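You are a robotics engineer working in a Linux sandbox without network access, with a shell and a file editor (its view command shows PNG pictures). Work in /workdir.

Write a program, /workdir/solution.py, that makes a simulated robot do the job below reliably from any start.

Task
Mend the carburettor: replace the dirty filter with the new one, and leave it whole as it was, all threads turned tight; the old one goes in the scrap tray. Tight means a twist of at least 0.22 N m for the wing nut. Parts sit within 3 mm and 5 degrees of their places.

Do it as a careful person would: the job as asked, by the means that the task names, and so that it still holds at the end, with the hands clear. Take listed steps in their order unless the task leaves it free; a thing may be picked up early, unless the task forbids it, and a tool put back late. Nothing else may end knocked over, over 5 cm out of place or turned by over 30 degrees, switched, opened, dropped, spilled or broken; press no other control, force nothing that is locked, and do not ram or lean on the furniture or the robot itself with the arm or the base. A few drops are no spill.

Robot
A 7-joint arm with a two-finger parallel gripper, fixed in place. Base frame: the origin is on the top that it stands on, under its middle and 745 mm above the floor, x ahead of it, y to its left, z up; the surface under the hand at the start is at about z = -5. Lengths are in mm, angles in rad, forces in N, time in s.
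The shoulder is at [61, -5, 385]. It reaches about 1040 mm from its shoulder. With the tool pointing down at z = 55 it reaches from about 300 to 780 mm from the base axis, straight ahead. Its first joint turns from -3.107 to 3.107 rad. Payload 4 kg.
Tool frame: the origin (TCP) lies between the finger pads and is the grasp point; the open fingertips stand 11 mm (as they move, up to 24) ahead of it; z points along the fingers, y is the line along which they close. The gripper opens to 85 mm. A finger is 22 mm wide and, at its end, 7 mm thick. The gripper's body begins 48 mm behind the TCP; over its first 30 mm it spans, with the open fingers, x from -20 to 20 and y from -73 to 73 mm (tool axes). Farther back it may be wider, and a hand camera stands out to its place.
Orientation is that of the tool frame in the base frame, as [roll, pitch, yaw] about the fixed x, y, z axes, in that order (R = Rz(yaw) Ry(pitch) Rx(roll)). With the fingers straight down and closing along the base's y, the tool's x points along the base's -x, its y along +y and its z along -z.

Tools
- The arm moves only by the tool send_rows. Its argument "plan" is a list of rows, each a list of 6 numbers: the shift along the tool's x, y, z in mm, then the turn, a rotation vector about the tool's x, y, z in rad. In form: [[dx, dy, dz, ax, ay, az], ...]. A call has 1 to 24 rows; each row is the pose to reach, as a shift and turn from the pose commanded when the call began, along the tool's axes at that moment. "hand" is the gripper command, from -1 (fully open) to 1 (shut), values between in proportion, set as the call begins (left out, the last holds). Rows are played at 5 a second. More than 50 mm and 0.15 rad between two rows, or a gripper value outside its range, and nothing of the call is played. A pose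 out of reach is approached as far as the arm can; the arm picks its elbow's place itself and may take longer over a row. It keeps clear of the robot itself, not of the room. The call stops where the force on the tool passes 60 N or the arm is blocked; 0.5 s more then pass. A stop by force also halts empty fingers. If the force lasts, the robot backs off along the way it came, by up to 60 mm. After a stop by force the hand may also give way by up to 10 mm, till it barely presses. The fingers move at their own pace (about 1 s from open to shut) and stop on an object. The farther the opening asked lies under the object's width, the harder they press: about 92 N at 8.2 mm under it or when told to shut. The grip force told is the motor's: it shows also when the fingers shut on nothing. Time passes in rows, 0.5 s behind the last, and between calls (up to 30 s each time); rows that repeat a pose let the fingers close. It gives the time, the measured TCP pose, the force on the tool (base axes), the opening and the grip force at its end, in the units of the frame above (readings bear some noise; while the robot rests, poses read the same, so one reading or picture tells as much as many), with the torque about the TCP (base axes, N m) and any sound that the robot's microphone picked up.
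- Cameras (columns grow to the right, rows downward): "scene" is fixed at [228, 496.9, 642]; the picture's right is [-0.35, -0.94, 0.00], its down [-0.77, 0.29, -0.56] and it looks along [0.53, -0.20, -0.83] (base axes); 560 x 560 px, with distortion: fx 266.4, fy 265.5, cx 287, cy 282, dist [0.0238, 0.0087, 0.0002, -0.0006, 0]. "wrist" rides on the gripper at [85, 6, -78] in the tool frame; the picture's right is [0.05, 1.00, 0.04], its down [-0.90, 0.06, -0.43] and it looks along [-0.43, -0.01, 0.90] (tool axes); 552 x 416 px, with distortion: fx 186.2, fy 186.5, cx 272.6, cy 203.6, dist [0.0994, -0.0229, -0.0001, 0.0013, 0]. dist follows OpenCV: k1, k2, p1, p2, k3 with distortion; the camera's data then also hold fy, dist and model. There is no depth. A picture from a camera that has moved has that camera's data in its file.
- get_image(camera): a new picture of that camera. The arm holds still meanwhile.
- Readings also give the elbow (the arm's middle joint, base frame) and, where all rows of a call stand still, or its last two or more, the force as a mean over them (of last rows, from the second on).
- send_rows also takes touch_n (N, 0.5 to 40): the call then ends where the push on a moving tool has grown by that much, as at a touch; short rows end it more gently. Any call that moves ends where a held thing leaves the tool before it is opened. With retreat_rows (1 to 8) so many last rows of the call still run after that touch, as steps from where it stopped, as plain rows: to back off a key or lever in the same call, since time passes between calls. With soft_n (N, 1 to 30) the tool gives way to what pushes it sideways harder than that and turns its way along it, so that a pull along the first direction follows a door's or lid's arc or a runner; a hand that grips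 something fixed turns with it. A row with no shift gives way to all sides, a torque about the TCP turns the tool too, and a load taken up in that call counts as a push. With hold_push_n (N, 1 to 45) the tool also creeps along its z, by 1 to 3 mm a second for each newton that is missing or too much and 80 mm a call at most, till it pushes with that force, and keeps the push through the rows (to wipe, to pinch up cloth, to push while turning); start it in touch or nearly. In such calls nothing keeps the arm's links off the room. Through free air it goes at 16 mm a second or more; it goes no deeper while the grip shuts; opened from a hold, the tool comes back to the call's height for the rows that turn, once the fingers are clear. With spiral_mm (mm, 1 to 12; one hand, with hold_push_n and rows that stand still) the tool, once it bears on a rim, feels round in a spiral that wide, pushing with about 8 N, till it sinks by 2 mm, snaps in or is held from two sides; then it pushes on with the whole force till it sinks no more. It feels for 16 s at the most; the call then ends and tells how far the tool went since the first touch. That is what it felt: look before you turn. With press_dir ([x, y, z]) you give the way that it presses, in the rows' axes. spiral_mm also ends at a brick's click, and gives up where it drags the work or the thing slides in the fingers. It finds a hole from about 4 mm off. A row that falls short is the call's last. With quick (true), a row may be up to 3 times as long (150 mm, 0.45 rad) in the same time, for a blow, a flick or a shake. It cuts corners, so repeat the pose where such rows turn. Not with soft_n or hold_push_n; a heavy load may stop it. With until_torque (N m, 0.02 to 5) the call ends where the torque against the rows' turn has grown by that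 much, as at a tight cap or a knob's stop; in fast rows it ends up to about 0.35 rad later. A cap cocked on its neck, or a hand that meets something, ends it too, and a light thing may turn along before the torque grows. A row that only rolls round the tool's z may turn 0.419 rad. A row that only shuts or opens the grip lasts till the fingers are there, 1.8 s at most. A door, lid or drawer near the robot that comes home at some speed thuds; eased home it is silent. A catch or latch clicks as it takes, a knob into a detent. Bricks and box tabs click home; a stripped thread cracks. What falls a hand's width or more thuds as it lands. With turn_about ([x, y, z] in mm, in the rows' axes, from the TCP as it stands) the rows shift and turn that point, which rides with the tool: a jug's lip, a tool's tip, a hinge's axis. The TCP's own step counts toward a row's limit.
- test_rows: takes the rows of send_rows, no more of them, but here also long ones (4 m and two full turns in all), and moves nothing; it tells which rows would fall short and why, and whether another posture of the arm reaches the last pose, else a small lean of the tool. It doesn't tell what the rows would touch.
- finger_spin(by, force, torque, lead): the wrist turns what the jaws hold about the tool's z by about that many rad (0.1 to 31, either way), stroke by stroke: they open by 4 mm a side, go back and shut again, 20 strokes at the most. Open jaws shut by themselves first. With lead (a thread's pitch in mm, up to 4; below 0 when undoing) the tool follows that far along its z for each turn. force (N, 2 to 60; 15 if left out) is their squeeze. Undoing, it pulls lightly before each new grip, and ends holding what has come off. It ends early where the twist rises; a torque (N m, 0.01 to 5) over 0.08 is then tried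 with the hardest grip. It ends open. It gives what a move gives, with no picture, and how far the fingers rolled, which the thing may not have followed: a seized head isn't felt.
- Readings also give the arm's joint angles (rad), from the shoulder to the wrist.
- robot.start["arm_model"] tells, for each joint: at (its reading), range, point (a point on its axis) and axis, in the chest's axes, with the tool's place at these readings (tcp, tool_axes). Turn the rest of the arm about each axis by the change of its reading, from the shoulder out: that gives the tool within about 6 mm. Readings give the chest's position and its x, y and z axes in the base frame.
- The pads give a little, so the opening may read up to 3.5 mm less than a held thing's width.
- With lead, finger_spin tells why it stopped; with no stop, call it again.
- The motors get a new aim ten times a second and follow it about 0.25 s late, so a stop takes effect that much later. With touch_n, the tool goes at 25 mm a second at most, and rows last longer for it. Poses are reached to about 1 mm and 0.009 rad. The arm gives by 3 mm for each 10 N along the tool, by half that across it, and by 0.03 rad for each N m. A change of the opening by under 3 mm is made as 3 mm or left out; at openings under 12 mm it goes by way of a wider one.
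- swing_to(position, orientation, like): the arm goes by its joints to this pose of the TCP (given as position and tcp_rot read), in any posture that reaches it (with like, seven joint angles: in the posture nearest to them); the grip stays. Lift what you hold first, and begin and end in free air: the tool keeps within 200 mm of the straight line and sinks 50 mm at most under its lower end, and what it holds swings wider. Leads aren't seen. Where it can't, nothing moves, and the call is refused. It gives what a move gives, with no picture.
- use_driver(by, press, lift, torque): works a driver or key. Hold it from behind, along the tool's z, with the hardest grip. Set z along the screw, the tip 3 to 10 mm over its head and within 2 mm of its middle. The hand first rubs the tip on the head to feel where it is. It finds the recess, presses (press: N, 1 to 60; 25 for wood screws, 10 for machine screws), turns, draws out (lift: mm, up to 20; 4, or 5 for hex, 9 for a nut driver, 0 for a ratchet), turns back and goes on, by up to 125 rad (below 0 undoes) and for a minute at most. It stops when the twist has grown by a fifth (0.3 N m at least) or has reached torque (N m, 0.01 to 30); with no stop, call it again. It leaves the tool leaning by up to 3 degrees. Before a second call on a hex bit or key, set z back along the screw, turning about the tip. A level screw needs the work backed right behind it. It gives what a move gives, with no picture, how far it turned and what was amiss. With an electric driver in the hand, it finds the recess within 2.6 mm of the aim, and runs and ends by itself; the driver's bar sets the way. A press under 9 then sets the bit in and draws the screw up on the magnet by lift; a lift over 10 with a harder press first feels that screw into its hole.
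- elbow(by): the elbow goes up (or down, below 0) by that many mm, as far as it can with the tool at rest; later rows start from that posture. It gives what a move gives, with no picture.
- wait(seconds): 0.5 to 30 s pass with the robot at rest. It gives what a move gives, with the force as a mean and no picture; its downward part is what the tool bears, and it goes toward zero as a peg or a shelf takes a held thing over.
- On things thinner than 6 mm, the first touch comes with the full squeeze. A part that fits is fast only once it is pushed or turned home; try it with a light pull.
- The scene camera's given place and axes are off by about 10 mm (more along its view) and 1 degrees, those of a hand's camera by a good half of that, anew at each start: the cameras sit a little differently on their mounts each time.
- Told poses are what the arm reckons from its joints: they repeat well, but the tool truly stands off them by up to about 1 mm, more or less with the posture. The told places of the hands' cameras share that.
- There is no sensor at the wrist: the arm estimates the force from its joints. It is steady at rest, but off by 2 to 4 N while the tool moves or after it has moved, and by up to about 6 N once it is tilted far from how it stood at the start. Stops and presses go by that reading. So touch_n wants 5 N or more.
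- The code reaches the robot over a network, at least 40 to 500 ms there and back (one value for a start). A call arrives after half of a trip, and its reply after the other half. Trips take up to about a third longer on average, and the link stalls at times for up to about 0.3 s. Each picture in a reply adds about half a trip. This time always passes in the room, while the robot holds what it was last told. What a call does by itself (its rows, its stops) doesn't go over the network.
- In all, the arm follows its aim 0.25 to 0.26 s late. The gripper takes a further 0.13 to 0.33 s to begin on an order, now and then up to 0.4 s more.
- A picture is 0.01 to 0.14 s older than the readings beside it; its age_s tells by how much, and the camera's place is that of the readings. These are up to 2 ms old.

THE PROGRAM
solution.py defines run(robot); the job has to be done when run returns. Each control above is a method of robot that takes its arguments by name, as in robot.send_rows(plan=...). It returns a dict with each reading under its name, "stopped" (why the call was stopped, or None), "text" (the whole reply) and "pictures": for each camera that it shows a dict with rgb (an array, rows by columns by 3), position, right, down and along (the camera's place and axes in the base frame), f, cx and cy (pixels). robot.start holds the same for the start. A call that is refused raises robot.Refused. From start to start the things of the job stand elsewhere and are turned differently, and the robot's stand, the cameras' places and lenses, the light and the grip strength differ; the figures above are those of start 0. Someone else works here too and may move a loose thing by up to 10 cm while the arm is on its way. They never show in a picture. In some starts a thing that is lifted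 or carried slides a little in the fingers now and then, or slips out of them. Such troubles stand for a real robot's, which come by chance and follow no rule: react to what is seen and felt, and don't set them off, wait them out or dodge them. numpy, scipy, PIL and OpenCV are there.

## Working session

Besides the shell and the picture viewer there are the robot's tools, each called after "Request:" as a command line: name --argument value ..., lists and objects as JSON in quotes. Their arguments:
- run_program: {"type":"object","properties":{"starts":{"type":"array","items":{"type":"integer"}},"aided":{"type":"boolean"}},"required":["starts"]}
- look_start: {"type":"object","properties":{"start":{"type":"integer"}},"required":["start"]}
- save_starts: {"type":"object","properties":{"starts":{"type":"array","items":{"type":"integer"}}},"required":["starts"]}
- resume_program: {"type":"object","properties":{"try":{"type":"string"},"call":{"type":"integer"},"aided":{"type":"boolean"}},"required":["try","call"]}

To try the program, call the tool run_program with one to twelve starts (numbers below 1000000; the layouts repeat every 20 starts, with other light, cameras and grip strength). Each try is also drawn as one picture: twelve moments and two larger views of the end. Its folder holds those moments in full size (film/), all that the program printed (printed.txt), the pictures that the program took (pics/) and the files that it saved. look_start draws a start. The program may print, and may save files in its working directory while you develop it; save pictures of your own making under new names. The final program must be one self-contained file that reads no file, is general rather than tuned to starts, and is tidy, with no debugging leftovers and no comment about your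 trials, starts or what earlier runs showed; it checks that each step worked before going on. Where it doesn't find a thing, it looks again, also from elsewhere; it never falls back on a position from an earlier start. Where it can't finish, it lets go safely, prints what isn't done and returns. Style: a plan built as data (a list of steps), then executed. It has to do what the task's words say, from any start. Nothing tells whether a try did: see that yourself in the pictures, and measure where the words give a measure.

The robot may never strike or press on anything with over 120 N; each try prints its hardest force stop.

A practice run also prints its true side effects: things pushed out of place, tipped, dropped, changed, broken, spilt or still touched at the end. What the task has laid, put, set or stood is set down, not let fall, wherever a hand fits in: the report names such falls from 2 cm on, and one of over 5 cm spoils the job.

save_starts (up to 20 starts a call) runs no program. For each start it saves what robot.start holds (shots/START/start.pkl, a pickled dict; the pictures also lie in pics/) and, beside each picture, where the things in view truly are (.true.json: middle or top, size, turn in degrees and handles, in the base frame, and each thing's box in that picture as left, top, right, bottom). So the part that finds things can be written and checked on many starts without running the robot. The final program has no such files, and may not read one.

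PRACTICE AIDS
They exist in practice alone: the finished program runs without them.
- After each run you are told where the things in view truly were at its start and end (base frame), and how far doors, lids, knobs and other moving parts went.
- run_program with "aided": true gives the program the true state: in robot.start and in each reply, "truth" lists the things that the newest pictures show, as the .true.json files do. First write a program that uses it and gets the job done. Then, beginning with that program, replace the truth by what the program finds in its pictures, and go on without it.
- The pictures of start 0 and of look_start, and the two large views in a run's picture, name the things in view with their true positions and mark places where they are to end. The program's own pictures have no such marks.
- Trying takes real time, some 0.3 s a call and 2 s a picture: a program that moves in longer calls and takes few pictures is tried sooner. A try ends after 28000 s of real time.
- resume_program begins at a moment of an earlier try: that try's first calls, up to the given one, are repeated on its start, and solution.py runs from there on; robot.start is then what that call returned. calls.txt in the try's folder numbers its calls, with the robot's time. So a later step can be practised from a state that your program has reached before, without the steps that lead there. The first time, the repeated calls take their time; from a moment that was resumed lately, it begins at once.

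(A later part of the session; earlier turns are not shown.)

```bash
cd /workdir && cat src/c_lid.py src/d_nut.py
```

```text
# ---------------------------------------------------------------------------------- the lid
# Its origin is the middle of its flat top, with x toward one of its holes.

LID_SPINE, LID_RADIUS, LID_SKIRT = 38.5, 56.5, 8.5
LID_HEIGHT = 118.9
STUD_OFFSET = 57.9
KNOB_HALF, KNOB_HEIGHT = np.array([17.5, 12.0]), 15.5
STRIPES = ((25.1, 73.7), (33.7, 65.0), (42.4, 56.0))
STRIPE_WIDTH = 3.2


def redness(view):
    return view.rgb[..., 0] - view.rgb[..., 1]


def stripe_pattern(points):
    x, y = np.abs(points[..., 0]), np.abs(points[..., 1])
    return sum(np.exp(-((y - offset) / (0.7 * STRIPE_WIDTH)) ** 2) * (x < half)
               for offset, half in STRIPES).astype(np.float32)


def thin_red(view, points, step):
    """Thin red lines on a patch of a plane."""
    red = blur(view.sample(points, redness(view)), 0.7)
    size = int(7.5 / step) | 1
    disc = cv2.getStructuringElement(cv2.MORPH_ELLIPSE, (size, size))
    lines = np.minimum(cv2.morphologyEx(red, cv2.MORPH_TOPHAT, disc), 40)
    return (lines - blur(lines, 3.5 / step)) * view.shows(points)


def match_stripes(view, guess, reach, turns, sizes):
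    """The best match of the stripes near a guess, as (score, pose)."""
    step, best = 1.25, (-1.0, guess)
    patterns = {size: stripe_pattern(grid(86 * size, 52 * size, step) / size) for size in sizes}
    patterns = {size: p - blur(p, 3.5 / step) for size, p in patterns.items()}
    for angle in turns:
        frame = guess.turned(guess.rot[:, 2] * angle)
        patch = grid(86 * max(sizes) + reach, 52 * max(sizes) + reach, step)
        lines = thin_red(view, frame.out(patch), step)
        for size, pattern in patterns.items():
            score = cv2.matchTemplate(lines, pattern, cv2.TM_CCORR_NORMED)
            _, top, _, where = cv2.minMaxLoc(score)
            if top > best[0]:
                shift = (np.array(where) - (np.array(score.shape[::-1]) - 1) / 2) * step
                sight = frame.out([*shift, 0]) - view.camera.p
                best = (top, replace(frame, p=view.camera.p + sight / size))
    return best


def spot_lid(view, z, scale=1.0):
    """Search a whole picture for the lid near the level z; gives (score, pose)."""
    step = 1.5
    reach = 1.5 * (view.camera.p[2] - z)
    points = at_height(view.camera.p, z) + grid(reach, reach, step)
    lines = thin_red(view, points, step)
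    dy, dx = np.gradient(lines)
    grain = [blur(cv2.resize(t, None, fx=0.25, fy=0.25, interpolation=cv2.INTER_AREA), 7)
             for t in (dy * dy - dx * dx, -2 * dx * dy)]
    found = []
    for cell in peaks(np.hypot(*grain), 9, 3):
        middle = points[tuple(np.minimum(np.array(cell) * 4 + 2, len(points) - 1))]
        guess = flat(middle, np.arctan2(grain[1][cell], grain[0][cell]) / 2, scale)
        found.append(match_stripes(view, guess, 40, np.arange(-3, 4) * 0.025,
                                   np.arange(0.88, 1.13, 0.03)))
    return best_of(found)


def stripe_marks(view, pose):
    """Measure the stripes' middles and ends close to where the pose puts them."""
    red, offsets = redness(view), np.linspace(-4.4, 4.4, 23)
    middles = np.array([[x, side * y, 0] for y, half in STRIPES for side in (-1, 1)
                        for x in np.linspace(6 - half, half - 6, 12)])
    across = np.tile([0.0, 1, 0], (len(middles), 1))
    cuts = [profiles(view, pose, middles + [dx, 0, 0], across, offsets, red) for dx in (-3, 0, 3)]
    curves = np.mean([c for c, _ in cuts], axis=0)
    curves -= np.maximum(curves[:, :8].min(axis=1), curves[:, -8:].min(axis=1))[:, None]
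    heights = curves.max(axis=1)
    weights = np.maximum(curves - 0.3 * heights[:, None], 0) + 1e-9
    shifts = weights @ offsets / weights.sum(axis=1)
    good = cuts[0][1] & cuts[2][1] & (heights > 8)

    ends = np.array([[end * half, side * y, 0] for y, half in STRIPES
                     for side in (-1, 1) for end in (-1, 1)])
    along = np.sign(ends) * [1, 0, 0]
    curves, in_sight = profiles(view, pose, ends, along, offsets, red)
    falls = -ndimage.gaussian_filter1d(curves, 1.5, axis=1, order=1, mode="nearest")
    end_shifts, steepness = peak_places(falls, offsets)
    good = np.r_[good, in_sight & (steepness > 1.2)]
    return Marks.seen(view, pose, np.r_[middles, ends][good], np.r_[across, along][good],
                      np.r_[shifts, end_shifts][good])


def fit_lid(view, pose, free):
    """Refine the lid's pose in one picture; gives the pose and its marks."""
    for _ in range(3):
        marks = stripe_marks(view, pose)
        pose, _ = adjust(pose, [marks], free)
    return pose, marks


# ---------------------------------------------------------------------------------- wing nuts
# A nut's origin is the middle of the top of its hub, with x along its wings.

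NUT_HUB_HEIGHT, NUT_HUB_RADIUS, NUT_WING_RISE, NUT_REACH = 10.0, 6.5, 7.0, 16.0
NUT_TIP_RISE, NUT_GRIP_HEIGHT = 3.5, 26.3
NUT_STEP = 0.25


def nut_stance(lying, scale):
    if lying:
        return Pose(UP * NUT_HUB_RADIUS * scale, turn([PI / 2, 0, 0]), scale)
    return Pose(UP * NUT_HUB_HEIGHT * scale, scale=scale)


def upright_shape(points):
    wings = np.minimum(15.5 - np.abs(points[..., 0]), 1.5 - np.abs(points[..., 1]))
    return np.minimum(np.maximum(6 - length(points), wings), length(points) - 3)


def lying_shape(points):
    x, z = np.abs(points[..., 0]), -points[..., 1]
    low = np.interp(x, [6, 6.4, 11.5, 15], [-10.3, -7.3, -4.7, 0.8])
    high = np.interp(x, [5.4, 10, 15], [0, 7.2, 6.2])
    return np.min([z - low, high - z, 15 - x], axis=0)


def match_nuts(view, floor, scale, lying, step, reach):
    """The best matches of a nut on the floor around a point, as (score, pose)."""
    stance = nut_stance(lying, scale)
    shape, period = (lying_shape, 2 * PI) if lying else (upright_shape, PI)
    found = match_outline(view, flat(floor + stance.p, 0.0, scale), shape, 20, step, reach,
                          np.arange(0, period, 0.21 * step ** 2))
    return [(score, replace(pose, rot=pose.rot @ stance.rot)) for score, pose in found]


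def bore_score(grey, step):
    """How much each place looks like a dark bore within a bright ring."""
    rises = []
    for angle in np.arange(16) * PI / 8:
        inner, outer = (cv2.warpAffine(grey, np.c_[np.eye(2), toward(angle)[:2] * radius / step],
                                       grey.shape[::-1], borderMode=cv2.BORDER_REPLICATE)
                        for radius in (2.3, 4.1))
        rises.append(outer - inner)
    rises = np.sort(rises, axis=0)
    return (rises[:6].mean(axis=0) + rises.mean(axis=0)) / 2


def find_bore(view, guess, reach):
    """The nut's pose, moved within its plane onto the bore; gives (score, pose)."""
    points = guess.out(grid(reach + 5, reach + 5, NUT_STEP))
    score = blur(bore_score(np.log(view.sample(points)[..., 2] + 20), NUT_STEP), 1.0)
    score *= view.shows(points) & (length(points - guess.p) < reach)
    cell = np.unravel_index(score.argmax(), score.shape)
    return score[cell], replace(guess, p=points[cell])


def nut_slide(view, nut):
    """How far a gripped nut is clearly seen to have slid along the pads."""
    slides, image = np.arange(-9, 9.1, NUT_STEP), np.log(view.rgb + 10)
    middles = nut.p + slides[:, None, None] * view.tool.rot[:, 0]

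    def steps(radius, angles):
        rays = np.array([toward(side * a) for a in angles for side in (1, -1)]) @ view.tool.rot.T
        inner, outer = (view.sample(middles + rays * (radius + r) * nut.scale, image)
                        for r in (-0.8, 0.8))
        return np.tanh((outer - inner) / 0.4)

    bore = np.sort(steps(3.1, np.linspace(0.9, PI, 8)).mean(axis=-1))[:, :10].mean(axis=1)
    rim = np.sort(np.abs(steps(5.6, np.linspace(2.1, 2.6, 4))).mean(axis=-1))[:, :6].mean(axis=1)
    scores = (bore + rim) * (np.minimum(bore, rim) > 0.3)
    slide = 0.8 * (slides[scores.argmax()] - 0.5)
    return slide if scores.max() > 1.0 and abs(slide) > 1.5 else 0.0
```

```bash
cd /workdir && cat src/e_ring.py src/f_bench.py src/g_arm.py
```

```text
# ---------------------------------------------------------------------------------- filters
# A filter's origin is the middle of its top face, with x along its length.

RING_SPINE, RING_OUTER, RING_INNER, RING_HEIGHT = 38.5, 51.5, 31.5, 41.0
RING_MIDDLE = (RING_OUTER + RING_INNER) / 2


def ring_shape(points):
    return RING_OUTER - RING_MIDDLE - np.abs(spine_distance(points, RING_SPINE) - RING_MIDDLE)


def ring_marks(view, pose, reach):
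    """Measure the edges of a filter's top face close to where the pose puts them."""
    outer, outward = oval(RING_SPINE, RING_OUTER, 60)
    inner, inward = oval(RING_SPINE, RING_INNER, 40)
    points, normals = np.r_[outer, inner], np.r_[outward, -inward]
    offsets = np.arange(-9.0, reach + 1.1, 0.5)
    colours, in_sight = profiles(view, pose, points, normals, offsets)
    slopes = length(ndimage.gaussian_filter1d(np.log(colours + 15), 1.0, axis=1, order=1,
                                              mode="nearest"))
    edges = (slopes == ndimage.maximum_filter1d(slopes, 3)) & (np.abs(offsets) <= reach)
    nearest = np.argmax(edges * slopes / (slopes + 0.04) * np.exp(-(offsets / reach) ** 2 / 2), 1)
    shifts, steepness = peak_places(slopes * (np.abs(offsets - offsets[nearest, None]) < 1), offsets)
    roughness = np.max(slopes * (offsets < shifts[:, None] - 3.5), axis=1)
    good = in_sight & (steepness > np.maximum(roughness, 0.03))
    return Marks.seen(view, pose, points[good], normals[good], shifts[good]), in_sight.sum()


def fit_ring(view, pose, free, frame=None):
    """Refine a filter's pose; gives the share of its outline that agrees, and the pose."""
    for reach in (7, 5, 3, 4):
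        marks, in_sight = ring_marks(view, pose, reach)
        pose, _ = adjust(pose, [marks], free, frame=frame)
    eye = pose.into(view.camera.p)
    agreeing = np.sum(np.abs(marks.misses(pose)) < 1.3 * view.lens[0, 0] / length(eye))
    return agreeing / max(in_sight, 40) * (eye[2] > 0.3 * length(eye)), pose


# ---------------------------------------------------------------------------------- the bench

def tints(rgb):
    """Warmth and pinkness of colours, whatever their brightness."""
    red, green, blue = np.moveaxis(np.log(rgb + 3), -1, 0)
    return red - blue, red + blue - 2 * green


def opened(mask, size):
    disc = cv2.getStructuringElement(cv2.MORPH_ELLIPSE, (size, size))
    return cv2.morphologyEx(mask.astype(np.uint8), cv2.MORPH_OPEN, disc) > 0


def signed_distance(mask):
    return ndimage.distance_transform_edt(mask) - ndimage.distance_transform_edt(~mask)


class Bench:
    """The bench around the carburettor: its colour, where it is bare, and what else is on it."""
    STEP, HALF = np.array([4.0, 4.0, 10.0]), np.array([600.0, 440.0, 0.0])
    LOW, TALL = 60.0, 275.0

    def __init__(self, frame):
        self.frame, self.z = frame, frame.p[2]
        self.points = frame.out(grid(*self.HALF[:2], self.STEP[0]))
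        self.grey = self.warmth = self.pinkness = self.colour = None
        self.room = self.edge = self.space = None

    def learn_colour(self, views):
        around = np.abs(length(self.points - self.frame.p) - 200) < 80
        seen = [(view.sample(self.points), view.shows(self.points)) for view in views]
        self.grey = np.percentile(tints(np.concatenate([c[s] for c, s in seen]))[0], 15)
        near = np.concatenate([c[s & around] for c, s in seen])
        warmth, pinkness = tints(near)
        warm = warmth > (self.grey + np.median(warmth)) / 2 + 0.03
        self.colour = np.median(near[warm & (pinkness < np.percentile(pinkness[warm], 20) + 0.12)],
                                axis=0)
        self.warmth, self.pinkness = tints(self.colour)

    def compare(self, rgb):
        """Warmth from 0 (grey) to 1 (wood) and beyond, and pinkness above the wood's."""
        warmth, pinkness = tints(rgb)
        return (warmth - self.grey) / (self.warmth - self.grey), pinkness - self.pinkness

    def is_wood(self, rgb):
        warmth, pinkness = self.compare(rgb)
        return ((warmth > 0.62) & (warmth < 2.0) & (np.abs(pinkness) < 0.2)
                & (rgb[..., 0] > 0.45 * self.colour[0]))

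    def chart(self, views, known):
        """Chart the room on the bench, and the space above things that are not in the list.

        Small ones count as low; broad ones count as leaflet stands, which rise toward the robot.
        """
        votes = 0.0
        for view in views:
            hidden = np.any([thing.hides(view, self.points) for thing in known], axis=0)
            wood = opened(self.is_wood(view.sample(self.points, blur(view.rgb, 1.0))) | hidden, 7)
            nearness = np.exp(-length((self.points - view.camera.p)[..., :2]) / 100)
            votes += nearness * (view.shows(self.points) & ~hidden) * np.where(wood, 1, -2)
        ground = (votes > 0) | np.any([thing.outside(self.points) < 10 for thing in known], axis=0)
        labels, _ = ndimage.label(opened(ground, 7))
        ground = labels == labels[len(labels) // 2, labels.shape[1] // 2]
        outline = cv2.convexHull(np.argwhere(ground)[:, ::-1].astype(np.int32))
        inside = cv2.fillConvexPoly(np.zeros(ground.shape, np.uint8), outline, 1) > 0
        other = np.logical_or.accumulate(inside[::-1])[::-1] & ~ground & (votes < 0)
        self.edge = signed_distance(inside)[None] * self.STEP[0]
        self.room = signed_distance(inside & ~opened(~ground, 5))[None] * self.STEP[0]

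        stands = ndimage.binary_dilation(opened(other, 29), iterations=9) & other
        depth = np.cumsum(stands[::-1], axis=0)[::-1] * self.STEP[0]
        heights = np.where(stands, np.minimum(20 + 4 * depth, self.TALL),
                           opened(other, 9) * self.LOW)
        levels = np.arange(0, self.TALL + 100, self.STEP[2])[:, None, None]
        self.space = ndimage.distance_transform_edt(levels >= heights, self.STEP[::-1])

    def cells(self, points):
        return (self.frame.into(points) + self.HALF) / self.STEP

    def read(self, chart, points):
        cells = np.moveaxis(self.cells(points)[..., ::-1], -1, 0)
        return ndimage.map_coordinates(chart, cells, order=1, mode="nearest")

    def clearance(self, points):
        if self.space is None:
            return points[..., 2] - self.z - self.TALL
        return self.read(self.space, points) - 4


TRAY_HEIGHT, TRAY_FLOOR, TRAY_WALL = 30.0, 4.0, 4.0


def spot_trays(view, bench):
    """Red rectangles of a tray's size, each as the pose of its rim and its half sizes."""
    step = 2.0
    points = at_height(view.camera.p, bench.z + TRAY_HEIGHT) + grid(450, 450, step)
    warmth, pinkness = bench.compare(view.sample(points, blur(view.rgb, 1.0)))
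    red = opened(ndimage.binary_fill_holes((warmth > 0.7) & (pinkness > 0.22) & view.shows(points)),
                 13)
    for outline in cv2.findContours(red.astype(np.uint8), cv2.RETR_EXTERNAL,
                                    cv2.CHAIN_APPROX_SIMPLE)[0]:
        middle, sides, degrees = cv2.minAreaRect(outline)
        half = np.array([max(sides), min(sides)]) * step / 2 - 2.5
        if 95 < half[0] < 170 and 60 < half[1] < 120 and cv2.contourArea(outline) > 0.87 * np.prod(sides):
            yaw = np.radians(degrees) + (PI / 2 if sides[1] > sides[0] else 0)
            yield flat(points[0, 0] + np.r_[middle, 0] * step, yaw), half

# ---------------------------------------------------------------------------------- the arm

SHOULDER, WRIST_REACH, WRIST_BEHIND = np.array([60.0, 0.0, 385.0]), 721.0, 309.5
WIDE_OPEN, PAD_HALF = 85.0, 11.0


def azimuth(point):
    return np.arctan2(point[..., 1] - SHOULDER[1], point[..., 0] - SHOULDER[0])


def wrist_place(tool):
    return tool.out([0, 0, -WRIST_BEHIND])


def within_reach(tool, shifts=0.0):
    """Whether the arm takes this pose with ease, after each of the shifts."""
    wrist = wrist_place(tool) + shifts
    stretch, roll = length(wrist - SHOULDER), wrap(tool.yaw - azimuth(wrist))
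    return (stretch < WRIST_REACH - 6) & (stretch > 300) & (np.abs(roll) < 2.3)


def drawn_in(tool):
    """The pose, moved toward the robot as far as the arm's reach asks for."""
    wrist = wrist_place(tool)
    reach = np.sqrt(WRIST_REACH ** 2 - (wrist - SHOULDER)[2] ** 2)
    return tool.shifted(-toward(azimuth(wrist)) * max(length((wrist - SHOULDER)[:2]) - reach, 0))


def pads_on(point, depth, yaw, lean, opening):
    """The tool with its pads on a point, and their lowest corner that much below it."""
    way = np.copysign(1, lean)
    aside = min(PAD_HALF, depth / np.tan(2 * abs(lean) + 1e-6))
    corner = pointing_down(point - UP * depth - toward(yaw) * way * aside, yaw, lean)
    return replace(corner, p=corner.out([way * PAD_HALF, 0, -tip_reach(opening)]))


def hand_points(opening):
    """Corners of the fingers, the gripper's body, the camera and the wrist, in tool axes."""
    tip, half = tip_reach(opening), opening / 2
    slabs = [(-11, 11, half, tip), (-11, 11, half + 8, tip), (-13, 13, half + 14, tip - 20),
             (-18, 18, half + 26, tip - 42), (-20, 20, 63 + 0.12 * opening, -50),
             (-38, 38, 63, -90), (65, 102, 48, -70), (65, 108, 48, -105), (65, 102, 16, -70),
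             (-45, 45, 45, -150), (-45, 45, 45, -220), (-55, 55, 55, -290)]
    return np.array([[x, side * y, z] for low, high, y, z in slabs
                     for x in (low, (low + high) / 2, high) for side in (-1, 1)])


class Arm:
    """Moves in base coordinates; aim follows the pose that the robot was last told."""

    def __init__(self, robot):
        self.robot = robot
        self.mount = np.zeros(6)
        self.note(robot.start)
        self.aim, self.asked = self.tool, WIDE_OPEN
        self.told_eye = self.tool.into(robot.start["pictures"]["wrist"]["position"])

    def note(self, reply):
        self.tool = Pose(np.array(reply["position"], float),
                         Rotation.from_euler("xyz", reply["tcp_rot"]).as_matrix())
        self.opening, self.squeeze = reply["width"], reply["grip_force"]
        self.joints, self.twist = reply["joint angles"], reply["moment"][2]

    @property
    def eye(self):
        return self.told_eye + self.mount[:3]

    @property
    def gripping(self):
        return self.squeeze > 6 and self.opening > 1.5

    def look(self):
        picture = self.robot.get_image(camera="wrist")["pictures"]["wrist"]
        return View(picture, self.tool, self.opening, self.mount)

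    def play(self, poses, opening=None, **options):
        """Send poses as rows; gives why the call was stopped, if it was."""
        steps = [pose.seen_from(self.aim) for pose in poses]
        if opening is not None:
            self.asked = opening
            options["hand"] = float(1 - 2 * opening / WIDE_OPEN)
        reply = self.robot.send_rows(plan=[np.r_[s.p, turn_vector(s.rot)].tolist() for s in steps],
                                     **options)
        self.note(reply)
        stopped = reply["stopped"] or ("out of reach" if "out of reach" in reply["text"] else "")
        if "row's line" in stopped:
            way = poses[-1].p - self.aim.p
            self.aim = self.aim.shifted(way * (way @ (self.tool.p - self.aim.p)) / (way @ way + 1e-9))
        elif stopped or "hold_push_n" in options:
            self.aim = self.tool
        else:
            self.aim = poses[-1]
        return stopped

    def path(self, start, goal, step=40.0):
        """Poses on the straight way, rolling the way round that the last joint allows."""
        roll = wrap(goal.yaw - start.yaw)
        joint = self.joints[6] + roll - wrap(azimuth(goal.p) - azimuth(start.p))
        if abs(roll) > 0.2:
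            roll += wrap(joint) - joint
        tip, way = turn_vector((yawed(roll) @ start.rot).T @ goal.rot), goal.p - start.p
        count = int(max(length(way) / step, (abs(roll) + length(tip)) / 0.14,
                        (length(way) + WRIST_BEHIND * abs(roll) * max(start.tilt, goal.tilt)) / 45,
                        (length(way) + WRIST_BEHIND * length(tip)) / 45)) + 1
        return [drawn_in(Pose(start.p + way * share,
                              yawed(roll * share) @ start.rot @ turn(tip * share)))
                for share in np.arange(1, count + 1) / count]

    def follow(self, poses, opening=None, **options):
        """Play any number of poses; gives why they were stopped, if they were."""
        for first in range(0, len(poses), 24):
            stopped = self.play(poses[first:first + 24], opening, **options)
            if stopped:
                return stopped
        return ""

    def glide(self, goal, step=40.0, **options):
        poses = self.path(self.aim, goal, step)
        return self.follow(poses + poses[-1:], **options)

    def move(self, goal, step=40.0, exact=False, **options):
        """Go straight to a pose through free air, and make up for drift of the aim."""
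        goal = drawn_in(goal)
        stopped = self.glide(goal, step, **options)
        drift = self.drift()
        if not stopped and drift.any():
            self.aim = self.aim.shifted(drift[:3]).turned(drift[3:])
            stopped = exact and self.glide(goal, step)
        if stopped:
            raise Trouble(stopped)
        if length(self.tool.p - goal.p) > 15:
            raise Trouble("the arm falls short")

    def drift(self):
        """How far the tool stands off the aim, where that is more than the arm's own steps."""
        error = np.r_[self.tool.p - self.aim.p, turn_vector(self.tool.rot @ self.aim.rot.T)]
        grain = np.repeat([0.4, 0.004], 3)
        return np.where(np.abs(error) > 2 * grain, error - np.sign(error) * grain, 0.0)

    def feel(self, z, force=6.0):
        """Go slowly up or down to a height; tells whether something stopped the tool."""
        return bool(self.glide(self.aim.raised_to(z), 2.5, touch_n=force))

    def set_opening(self, opening):
        self.play([self.aim], opening)

    def roll(self, angle, rise=0.0, opening=None, pace=0.4, about=None, **options):
        """Turn about the vertical, after the fingers have gone to the opening."""
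        count = int(abs(angle) / pace) + 1
        shares = np.arange(opening is None, count + 1) / count
        return self.follow([self.aim.turned(UP * angle * share, about).shifted(UP * rise * share)
                            for share in shares], opening, **options)

    def unwind(self):
        """Leave a posture in which the first joint faces backward, close to its end."""
        heading = float(azimuth(self.tool.p))
        if abs(wrap(self.joints[0] - heading)) > PI / 2:
            with suppress(self.robot.Refused):
                self.note(self.robot.swing_to(
                    position=self.aim.p.tolist(),
                    orientation=Rotation.from_matrix(self.aim.rot).as_euler("xyz").tolist(),
                    like=[heading, 0.5, 0.0, 1.5, 0.0, 1.0, 0.0]))
                self.aim = self.tool
```

```bash
cd /workdir && cat src/h_parts.py
```

```text
# ---------------------------------------------------------------------------------- things

LEANS = (0.0, 0.15, 0.3, 0.45, 0.6)
ALONG_PADS = np.array([10, 0, 5, 0, 0.1, 0, 0])


@dataclass(eq=False)
class Thing:
    """Something to keep clear of: a prism with rounded corners, hollow if it has a wall."""
    name: str
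    pose: Pose
    half: tuple
    radius: float
    above: float = 0.0
    below: float = 0.0
    wall: float = np.inf
    bottom: float = -np.inf

    def outside(self, points):
        """Level distance from its outline."""
        pose = self.pose
        beyond = np.abs(flat(pose.p, pose.yaw, pose.scale).into(points)[..., :2]) - self.half
        core = length(np.maximum(beyond, 0)) + np.minimum(beyond.max(axis=-1), 0)
        return (core - self.radius) * pose.scale

    def span(self):
        """Its lowest and its highest level."""
        slant = np.sin(self.pose.tilt) * (self.half[0] + self.radius)
        extent = np.cos(self.pose.tilt) * np.array([-self.below, self.above]) + [-slant, slant]
        return self.pose.p[2] + extent * self.pose.scale

    def clearance(self, points):
        gap, z, (low, high) = self.outside(points), points[..., 2], self.span()
        hollow = np.minimum(-gap - self.wall * self.pose.scale, z - low - self.bottom)
        return np.max([gap, hollow, z - high, low - z], axis=0)

    def hides(self, view, points):
        """Whether it stands between the camera and these points."""
        return np.any([(self.outside(view.onto_level(points, z)) < 4) & (points[..., 2] < z + 6)
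                       for z in np.linspace(*self.span(), 3)], axis=0)

    def foot(self):
        return oval(self.half[0], self.radius, 20)[0] - UP * self.below


@dataclass(frozen=True)
class Grip:
    """The tool's pose in a part's axes; a rough grip will do to shift a part, not to fit it."""
    tool: Pose
    cost: float
    width: float
    open_to: float
    shut_to: float = 0.0
    rough: bool = False


class Part(Thing):
    """A thing to be handled.

    grips() gives the ways to hold it, spot() its rough poses in a whole picture, measure() its
    exact pose from above, and track() its pose at the fingers, be they open or shut on it.
    """
    view_height = hover = None

    def haunts(self, scene):
        """The poses in which to look for it first."""
        return [self.pose]

    def stance(self):
        """Its pose at rest on a floor at the origin."""
        return Pose(UP * self.below * self.pose.scale, scale=self.pose.scale)


class Lid(Part):
    view_height, hover = 170.0, 16.0

    def __init__(self, pose):
        super().__init__("lid", pose, (LID_SPINE, 0), LID_RADIUS, 0.0, LID_SKIRT)

    def clearance(self, points):
        knob = Thing("knob", self.pose, KNOB_HALF, 0.0, KNOB_HEIGHT)
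        return np.minimum(super().clearance(points), knob.clearance(points))

    def grips(self):
        for quarter, lean in product(range(4), LEANS):
            lengthwise = quarter % 2 == 0
            width = 2 * KNOB_HALF[int(lengthwise)] * self.pose.scale
            yield Grip(pads_on(UP * 10.5, 8.0, quarter * PI / 2, lean, width),
                       40 * lean + 12 * lengthwise, width, width + 19)

    def spot(self, view, scene):
        for height in (LID_SKIRT, LID_HEIGHT / 2, LID_HEIGHT):
            score, pose = spot_lid(view, scene.bench.z + height, self.pose.scale)
            if score > 0.4:
                yield pose

    def measure(self, view, guess, free=freedom(10, 10, 0.1, 0.1), frame=None):
        axes = guess.rot.T[:2] if frame is None else frame.rot.T[1:2]
        for tip, axis in product(either_way(0.125, 6), axes):
            score, pose = match_stripes(view, guess.turned(axis * tip), 15,
                                        either_way(0.02, 3), (0.94, 0.97, 1.0, 1.03, 1.06))
            if score > 0.33:
                pose, marks = fit_lid(view, pose, free)
                agreeing = np.abs(marks.misses(pose)) < 1
                ends = agreeing & (np.abs(marks.tangents[:, 1]) > 0.5)
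                if agreeing.sum() > max(20, 0.88 * len(agreeing)) and ends.sum() > 2:
                    return pose
        return None

    def track(self, view, guess, held):
        """Where glare hides the stripes of a held lid, its knob has to be where it was."""
        pose = self.measure(view, guess, frame=view.tool)
        if pose is None and held:
            knob = guess.out(grid(*(KNOB_HALF - 4), 2) + UP * KNOB_HEIGHT)
            return guess if np.mean(view.sample(knob, redness(view)) > 15) > 0.9 else None
        return pose


class Filter(Part):
    view_height, hover = 180.0, 14.0

    def __init__(self, name, pose, new):
        super().__init__(name, pose, (RING_SPINE, 0), RING_OUTER, 2.0, RING_HEIGHT,
                         RING_OUTER - RING_INNER)
        self.new = new

    def grips(self):
        width = self.wall * self.pose.scale
        for side, slant, way, lean in product((1, -1), either_way(0.5, 2), (1, -1), LEANS):
            outward = side * PI / 2 - side * slant
            wall = toward(outward) * RING_MIDDLE + [np.sign(slant) * RING_SPINE, 0, 0]
            yield Grip(pointing_down(wall * self.pose.scale, outward + way * PI / 2, lean),
                       40 * lean + 25 * abs(slant), width, width + 14, width - 7, bool(slant))

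    def has_colour(self, view, pose, bench):
        colours = view.sample(pose.out(oval(RING_SPINE, RING_MIDDLE, 60)[0]))
        bright = colours[:, 0] > bench.colour[0] * 1.05
        return np.mean((bench.compare(colours)[0] > 1.2) & (bright == self.new)) > 0.55

    def spot(self, view, scene):
        for height in (RING_HEIGHT, (RING_HEIGHT + LID_HEIGHT) / 2, LID_HEIGHT):
            z = scene.bench.z + height * self.pose.scale
            below = flat(at_height(view.camera.p, z), 0.0, self.pose.scale)
            if view.camera.p[2] - z > 120:
                found = match_outline(view, below, ring_shape, 100, 2.5,
                                      0.9 * (view.camera.p[2] - z), np.arange(30) * PI / 30)
                yield from [p for _, p in found if self.has_colour(view, p, scene.bench)][:1]

    @staticmethod
    def best_fit(view, guesses, enough, free, frame=None):
        fits = []
        for guess in guesses:
            fits.append(fit_ring(view, guess, free, frame))
            if fits[-1][0] > enough + 0.1:
                break
        share, pose = best_of(fits)
        return pose if share > enough else None

    def measure(self, view, guess):
        guesses = (guess.turned(guess.rot @ [roll, pitch, 0])
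                   for roll, pitch in product(either_way(0.2, 2), repeat=2))
        pose = self.best_fit(view, guesses, 0.7, freedom(10, 10, 0.1, 0.1))
        if pose and pose.tilt < 0.08:
            _, pose = fit_ring(view, flat(pose.p, pose.yaw, pose.scale), freedom(10, 10, 0, 0.1))
        return pose

    def track(self, view, guess, held):
        if not held:
            return self.best_fit(view, [guess], 0.6, freedom(10, 0, 0, 0.01))
        tool = view.tool
        guesses = (guess.turned(tool.rot[:, 1] * pitch, tool.out([0, 0, 15]))
                   .shifted(tool.rot @ [slide, 0, sag])
                   for pitch, slide, sag in product(either_way(0.15, 5), either_way(9, 2), (0, 8)))
        return self.best_fit(view, guesses, 0.6, ALONG_PADS, tool)


class Nut(Part):
    view_height, hover = 125.0, 12.0

    def __init__(self, name, pose):
        super().__init__(name, pose, (0, 0), NUT_REACH, NUT_WING_RISE, NUT_HUB_HEIGHT)
        self.stud, self.run_out, self.missed = pose.p, 0.0, False

    @property
    def lying(self):
        return self.pose.tilt > PI / 4

    def at_stud(self, pose):
        return length((pose.p - self.stud) * [1, 1, 0.1]) < 3.5 and pose.tilt < PI / 4

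    def on_thread(self, yaw):
        return flat(self.stud + UP * self.run_out, yaw, self.pose.scale)

    def stance(self):
        return nut_stance(self.lying, self.pose.scale)

    def haunts(self, scene):
        """Right under where it was last, and on its stud unless the fingers missed it there."""
        floor = Pose(at_height(self.pose.p, scene.floor(self.pose.p, self)))
        poses = [] if self.at_stud(self.pose) else [floor.carry(self.stance())]
        missed, self.missed = self.missed, False
        return poses if missed else poses + [self.on_thread(0.0)]

    def grips(self):
        """Across its hub, or from wing tip to wing tip if it lies; or roughly, any way round."""
        hub, span = 2 * self.pose.scale * np.array([NUT_HUB_RADIUS, NUT_REACH])
        rest = self.stance()
        if self.lying:
            tips = at_height(rest.out(UP * NUT_TIP_RISE), 2.2)
            for lean in (-0.62, -0.5, 0.95, 1.07):
                tool = pads_on(tips, 1.5, np.copysign(PI / 2, lean), lean, span)
                yield Grip(tool.seen_from(rest), 0.0, span - 3, span + 12, span - 8)
        else:
            for yaw in (0.0, PI):
                yield Grip(pointing_down(UP * NUT_GRIP_HEIGHT, yaw).seen_from(rest), 0.0, hub, 30.0)
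        for yaw, lean in product(np.arange(12) * PI / 6, (0.0, 0.3, -0.3, 0.55, 0.75)):
            skew = abs(np.sin(yaw))
            yield Grip(pads_on(UP * 6.5, 5.0, yaw, lean, hub).seen_from(rest),
                       3 + 20 * abs(lean) + 15 * skew, (hub + span) / 2,
                       30.0 + 12 * max(skew, self.lying), 8.0, True)

    def spot(self, view, scene):
        scale, found = self.pose.scale, []
        for height, lying in product((0, LID_HEIGHT), (False, True)):
            floor = at_height(view.camera.p, scene.bench.z + height * scale)
            reach = min(0.8 * length(view.camera.p - floor), 300)
            for score, pose in match_nuts(view, floor, scale, lying, 1.0, reach):
                step = scene.floor(at_height(pose.p, floor[2] + 15), self) - floor[2]
                if score > 0.42 and -3 < step < 12:
                    found.append((length((pose.p - self.pose.p)[:2]) / 3000 - score,
                                  pose.shifted(UP * step)))
        return [pose for _, pose in sorted(found, key=lambda entry: entry[0])[:4]]

    def measure(self, view, guess):
        floor = guess.p - nut_stance(guess.tilt > PI / 4, guess.scale).p
        (upright, standing), (sideways, lying) = (
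            match_nuts(view, floor, guess.scale, way, 0.5, 14)[0] for way in (False, True))
        bore, standing = find_bore(view, standing, 3)
        if sideways > max(upright, 0.52):
            return lying
        least_outline, least_bore = (0.28, 0.1) if self.at_stud(standing) else (0.42, 0.45)
        return standing if upright > least_outline and bore > least_bore else None

    def track(self, view, guess, held):
        """It counts as unmoved where the picture can't tell."""
        if abs(guess.rot[:, 2] @ view.tool.rot[:, 2]) < 0.95:
            return guess
        if held:
            return guess.shifted(view.tool.rot[:, 0] * nut_slide(view, guess))
        bore, pose = find_bore(view, guess, 10)
        return pose if bore > 0.25 else guess


# ---------------------------------------------------------------------------------- the scene

HERE = np.zeros((1, 3))


@dataclass
class Places:
    """Places for a part: one pose, the shifts that lead to each place, and the merit of each."""
    pose: Pose
    shifts: np.ndarray = field(default_factory=HERE.copy)
    merits: np.ndarray = 0.0


class Scene:
    """What stands where, and where the hand and the parts fit."""

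    def __init__(self, bench, plate, things):
        self.bench, self.plate, self.things = bench, plate, [plate, *things]

    def clearance(self, points, ignore=None):
        """The least distance of each set of points from everything."""
        gaps = [thing.clearance(points) for thing in self.things if thing is not ignore]
        return np.min(gaps + [self.bench.clearance(points)], axis=(0, -1))

    def floor(self, point, part):
        """The level of what lies under a point, the part aside."""
        line = point - np.arange(0, point[2] - self.bench.z, 0.25)[:, None] * UP
        gaps = np.min([thing.clearance(line) for thing in self.things if thing is not part], axis=0)
        return line[gaps < 0, 2].max(initial=self.bench.z)

    def ease(self, part, grip, pose, shifts=HERE):
        """The room around the hand at a part, as far as it matters; -inf where there is none."""
        tool = pose.carry(grip.tool)
        reached, room = within_reach(tool, shifts), np.zeros(len(shifts))
        forearm = np.array([[0, -back, 0.8 * back - 60] for back in (80, 160)])
        points = np.r_[tool.out(hand_points(grip.open_to)),
                       wrist_place(tool) + forearm @ self.bench.frame.rot.T]
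        beyond_fingers = length(points - tool.p) > 60
        if reached.any() and points[beyond_fingers, 2].min() > self.bench.z + 14:
            room[reached] = np.minimum(self.clearance(points + shifts[reached, None], part), 25)
        return np.where(room > 1, 10 * np.sqrt(np.abs(room)), -np.inf)

    def best_place(self, part, grip, options):
        """The best of the places for a part that is gripped like this, as (merit, pose)."""
        best = (-np.inf, None)
        for places in options:
            merits = places.merits + self.ease(part, grip, places.pose, places.shifts)
            if merits.max() > best[0]:
                best = (merits.max(), places.pose.shifted(places.shifts[merits.argmax()]))
        return best

    def handling(self, part, grips, options):
        """The best of the grips and the best of the places to bring a part to, or None twice."""
        best = (-np.inf, None, None)
        for grip in grips:
            at_start = self.ease(part, grip, part.pose)[0] - grip.cost
            if np.isfinite(at_start):
                merit, goal = self.best_place(part, grip, options)
                if at_start + merit > best[0]:
                    best = (at_start + merit, grip, goal)
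        return best[1:]

    def free_places(self, part, stance, next_grips=()):
        """Places on the bare bench for a part to wait, if need be for one of these grips."""
        bench, options = self.bench, []
        shifts = grid(360, 240, 12).reshape(-1, 3) @ bench.frame.rot.T
        far = np.maximum(length((bench.frame.p + shifts - SHOULDER)[:, :2]) - 620, 0)
        for yaw in bench.frame.yaw + np.arange(16) * PI / 8:
            pose = flat(bench.frame.p, yaw).carry(stance)
            feet = pose.out(np.r_[part.foot(), part.foot()[::2] / 2]) + shifts[:, None]
            margins = np.min([thing.outside(feet) for thing in self.things if thing is not part]
                             + [bench.read(bench.room, feet)], axis=(0, -1))
            merits = (10 * np.sqrt(np.clip(margins, 0, 60)) - 0.03 * length(shifts) - 0.1 * far
                      + 0.2 * np.minimum(bench.read(bench.edge, pose.p + shifts), 130))
            merits[margins < 3] = -np.inf
            if next_grips:
                merits += np.max([self.ease(part, g, pose, shifts) - g.cost for g in next_grips], 0)
            chosen = np.argsort(-merits)[:min(np.isfinite(merits).sum(), 400)]
            if len(chosen):
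                options.append(Places(pose, shifts[chosen], merits[chosen]))
        return options

    def way_out(self, part, points):
        """The least level shift that brings these points out from under the carburettor."""
        under = points[points[:, 2] < self.plate.span()[0]]
        for distance in range(0, 80, 4):
            shifts = np.array([toward(angle) * distance for angle in np.arange(16) * PI / 8])
            out = (self.plate.outside(under + shifts[:, None]) > 6).all(axis=1)
            if out.any():
                return shifts[out][self.clearance(points + shifts[out, None], part).argmax()]
        raise Trouble(f"the {part.name} is caught under the carburettor")

    def vantage(self, point, height, eye):
        """A pose of the open hand with its camera as nearly as can be that high over the point."""
        outward, best_lean = azimuth(point), 0.25 if height > 150 else 0.0

        def cost(choice):
            lift, pull, swing, lean = choice
            off_middle = lean - best_lean - np.arctan2(pull, height + lift)
            return np.abs([lift, pull, swing, off_middle]) @ [1, 3, 20, 150]

        choices = product((0, 25, 50, 90, 140, 220), (-30, 0, 30, 60, 100, 150, 220, 300),
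                          either_way(0.7, 3), (0.0, 0.12, 0.25, 0.4, 0.55))
        for lift, pull, swing, lean in sorted(choices, key=cost):
            camera = pointing_down(point + UP * (height + lift) - toward(outward) * pull,
                                   outward + swing, lean)
            tool = replace(camera, p=camera.out(-eye))
            if within_reach(tool) and self.clearance(tool.out(hand_points(WIDE_OPEN))) > 18:
                return tool
        raise Trouble("there is no place to look from")
```

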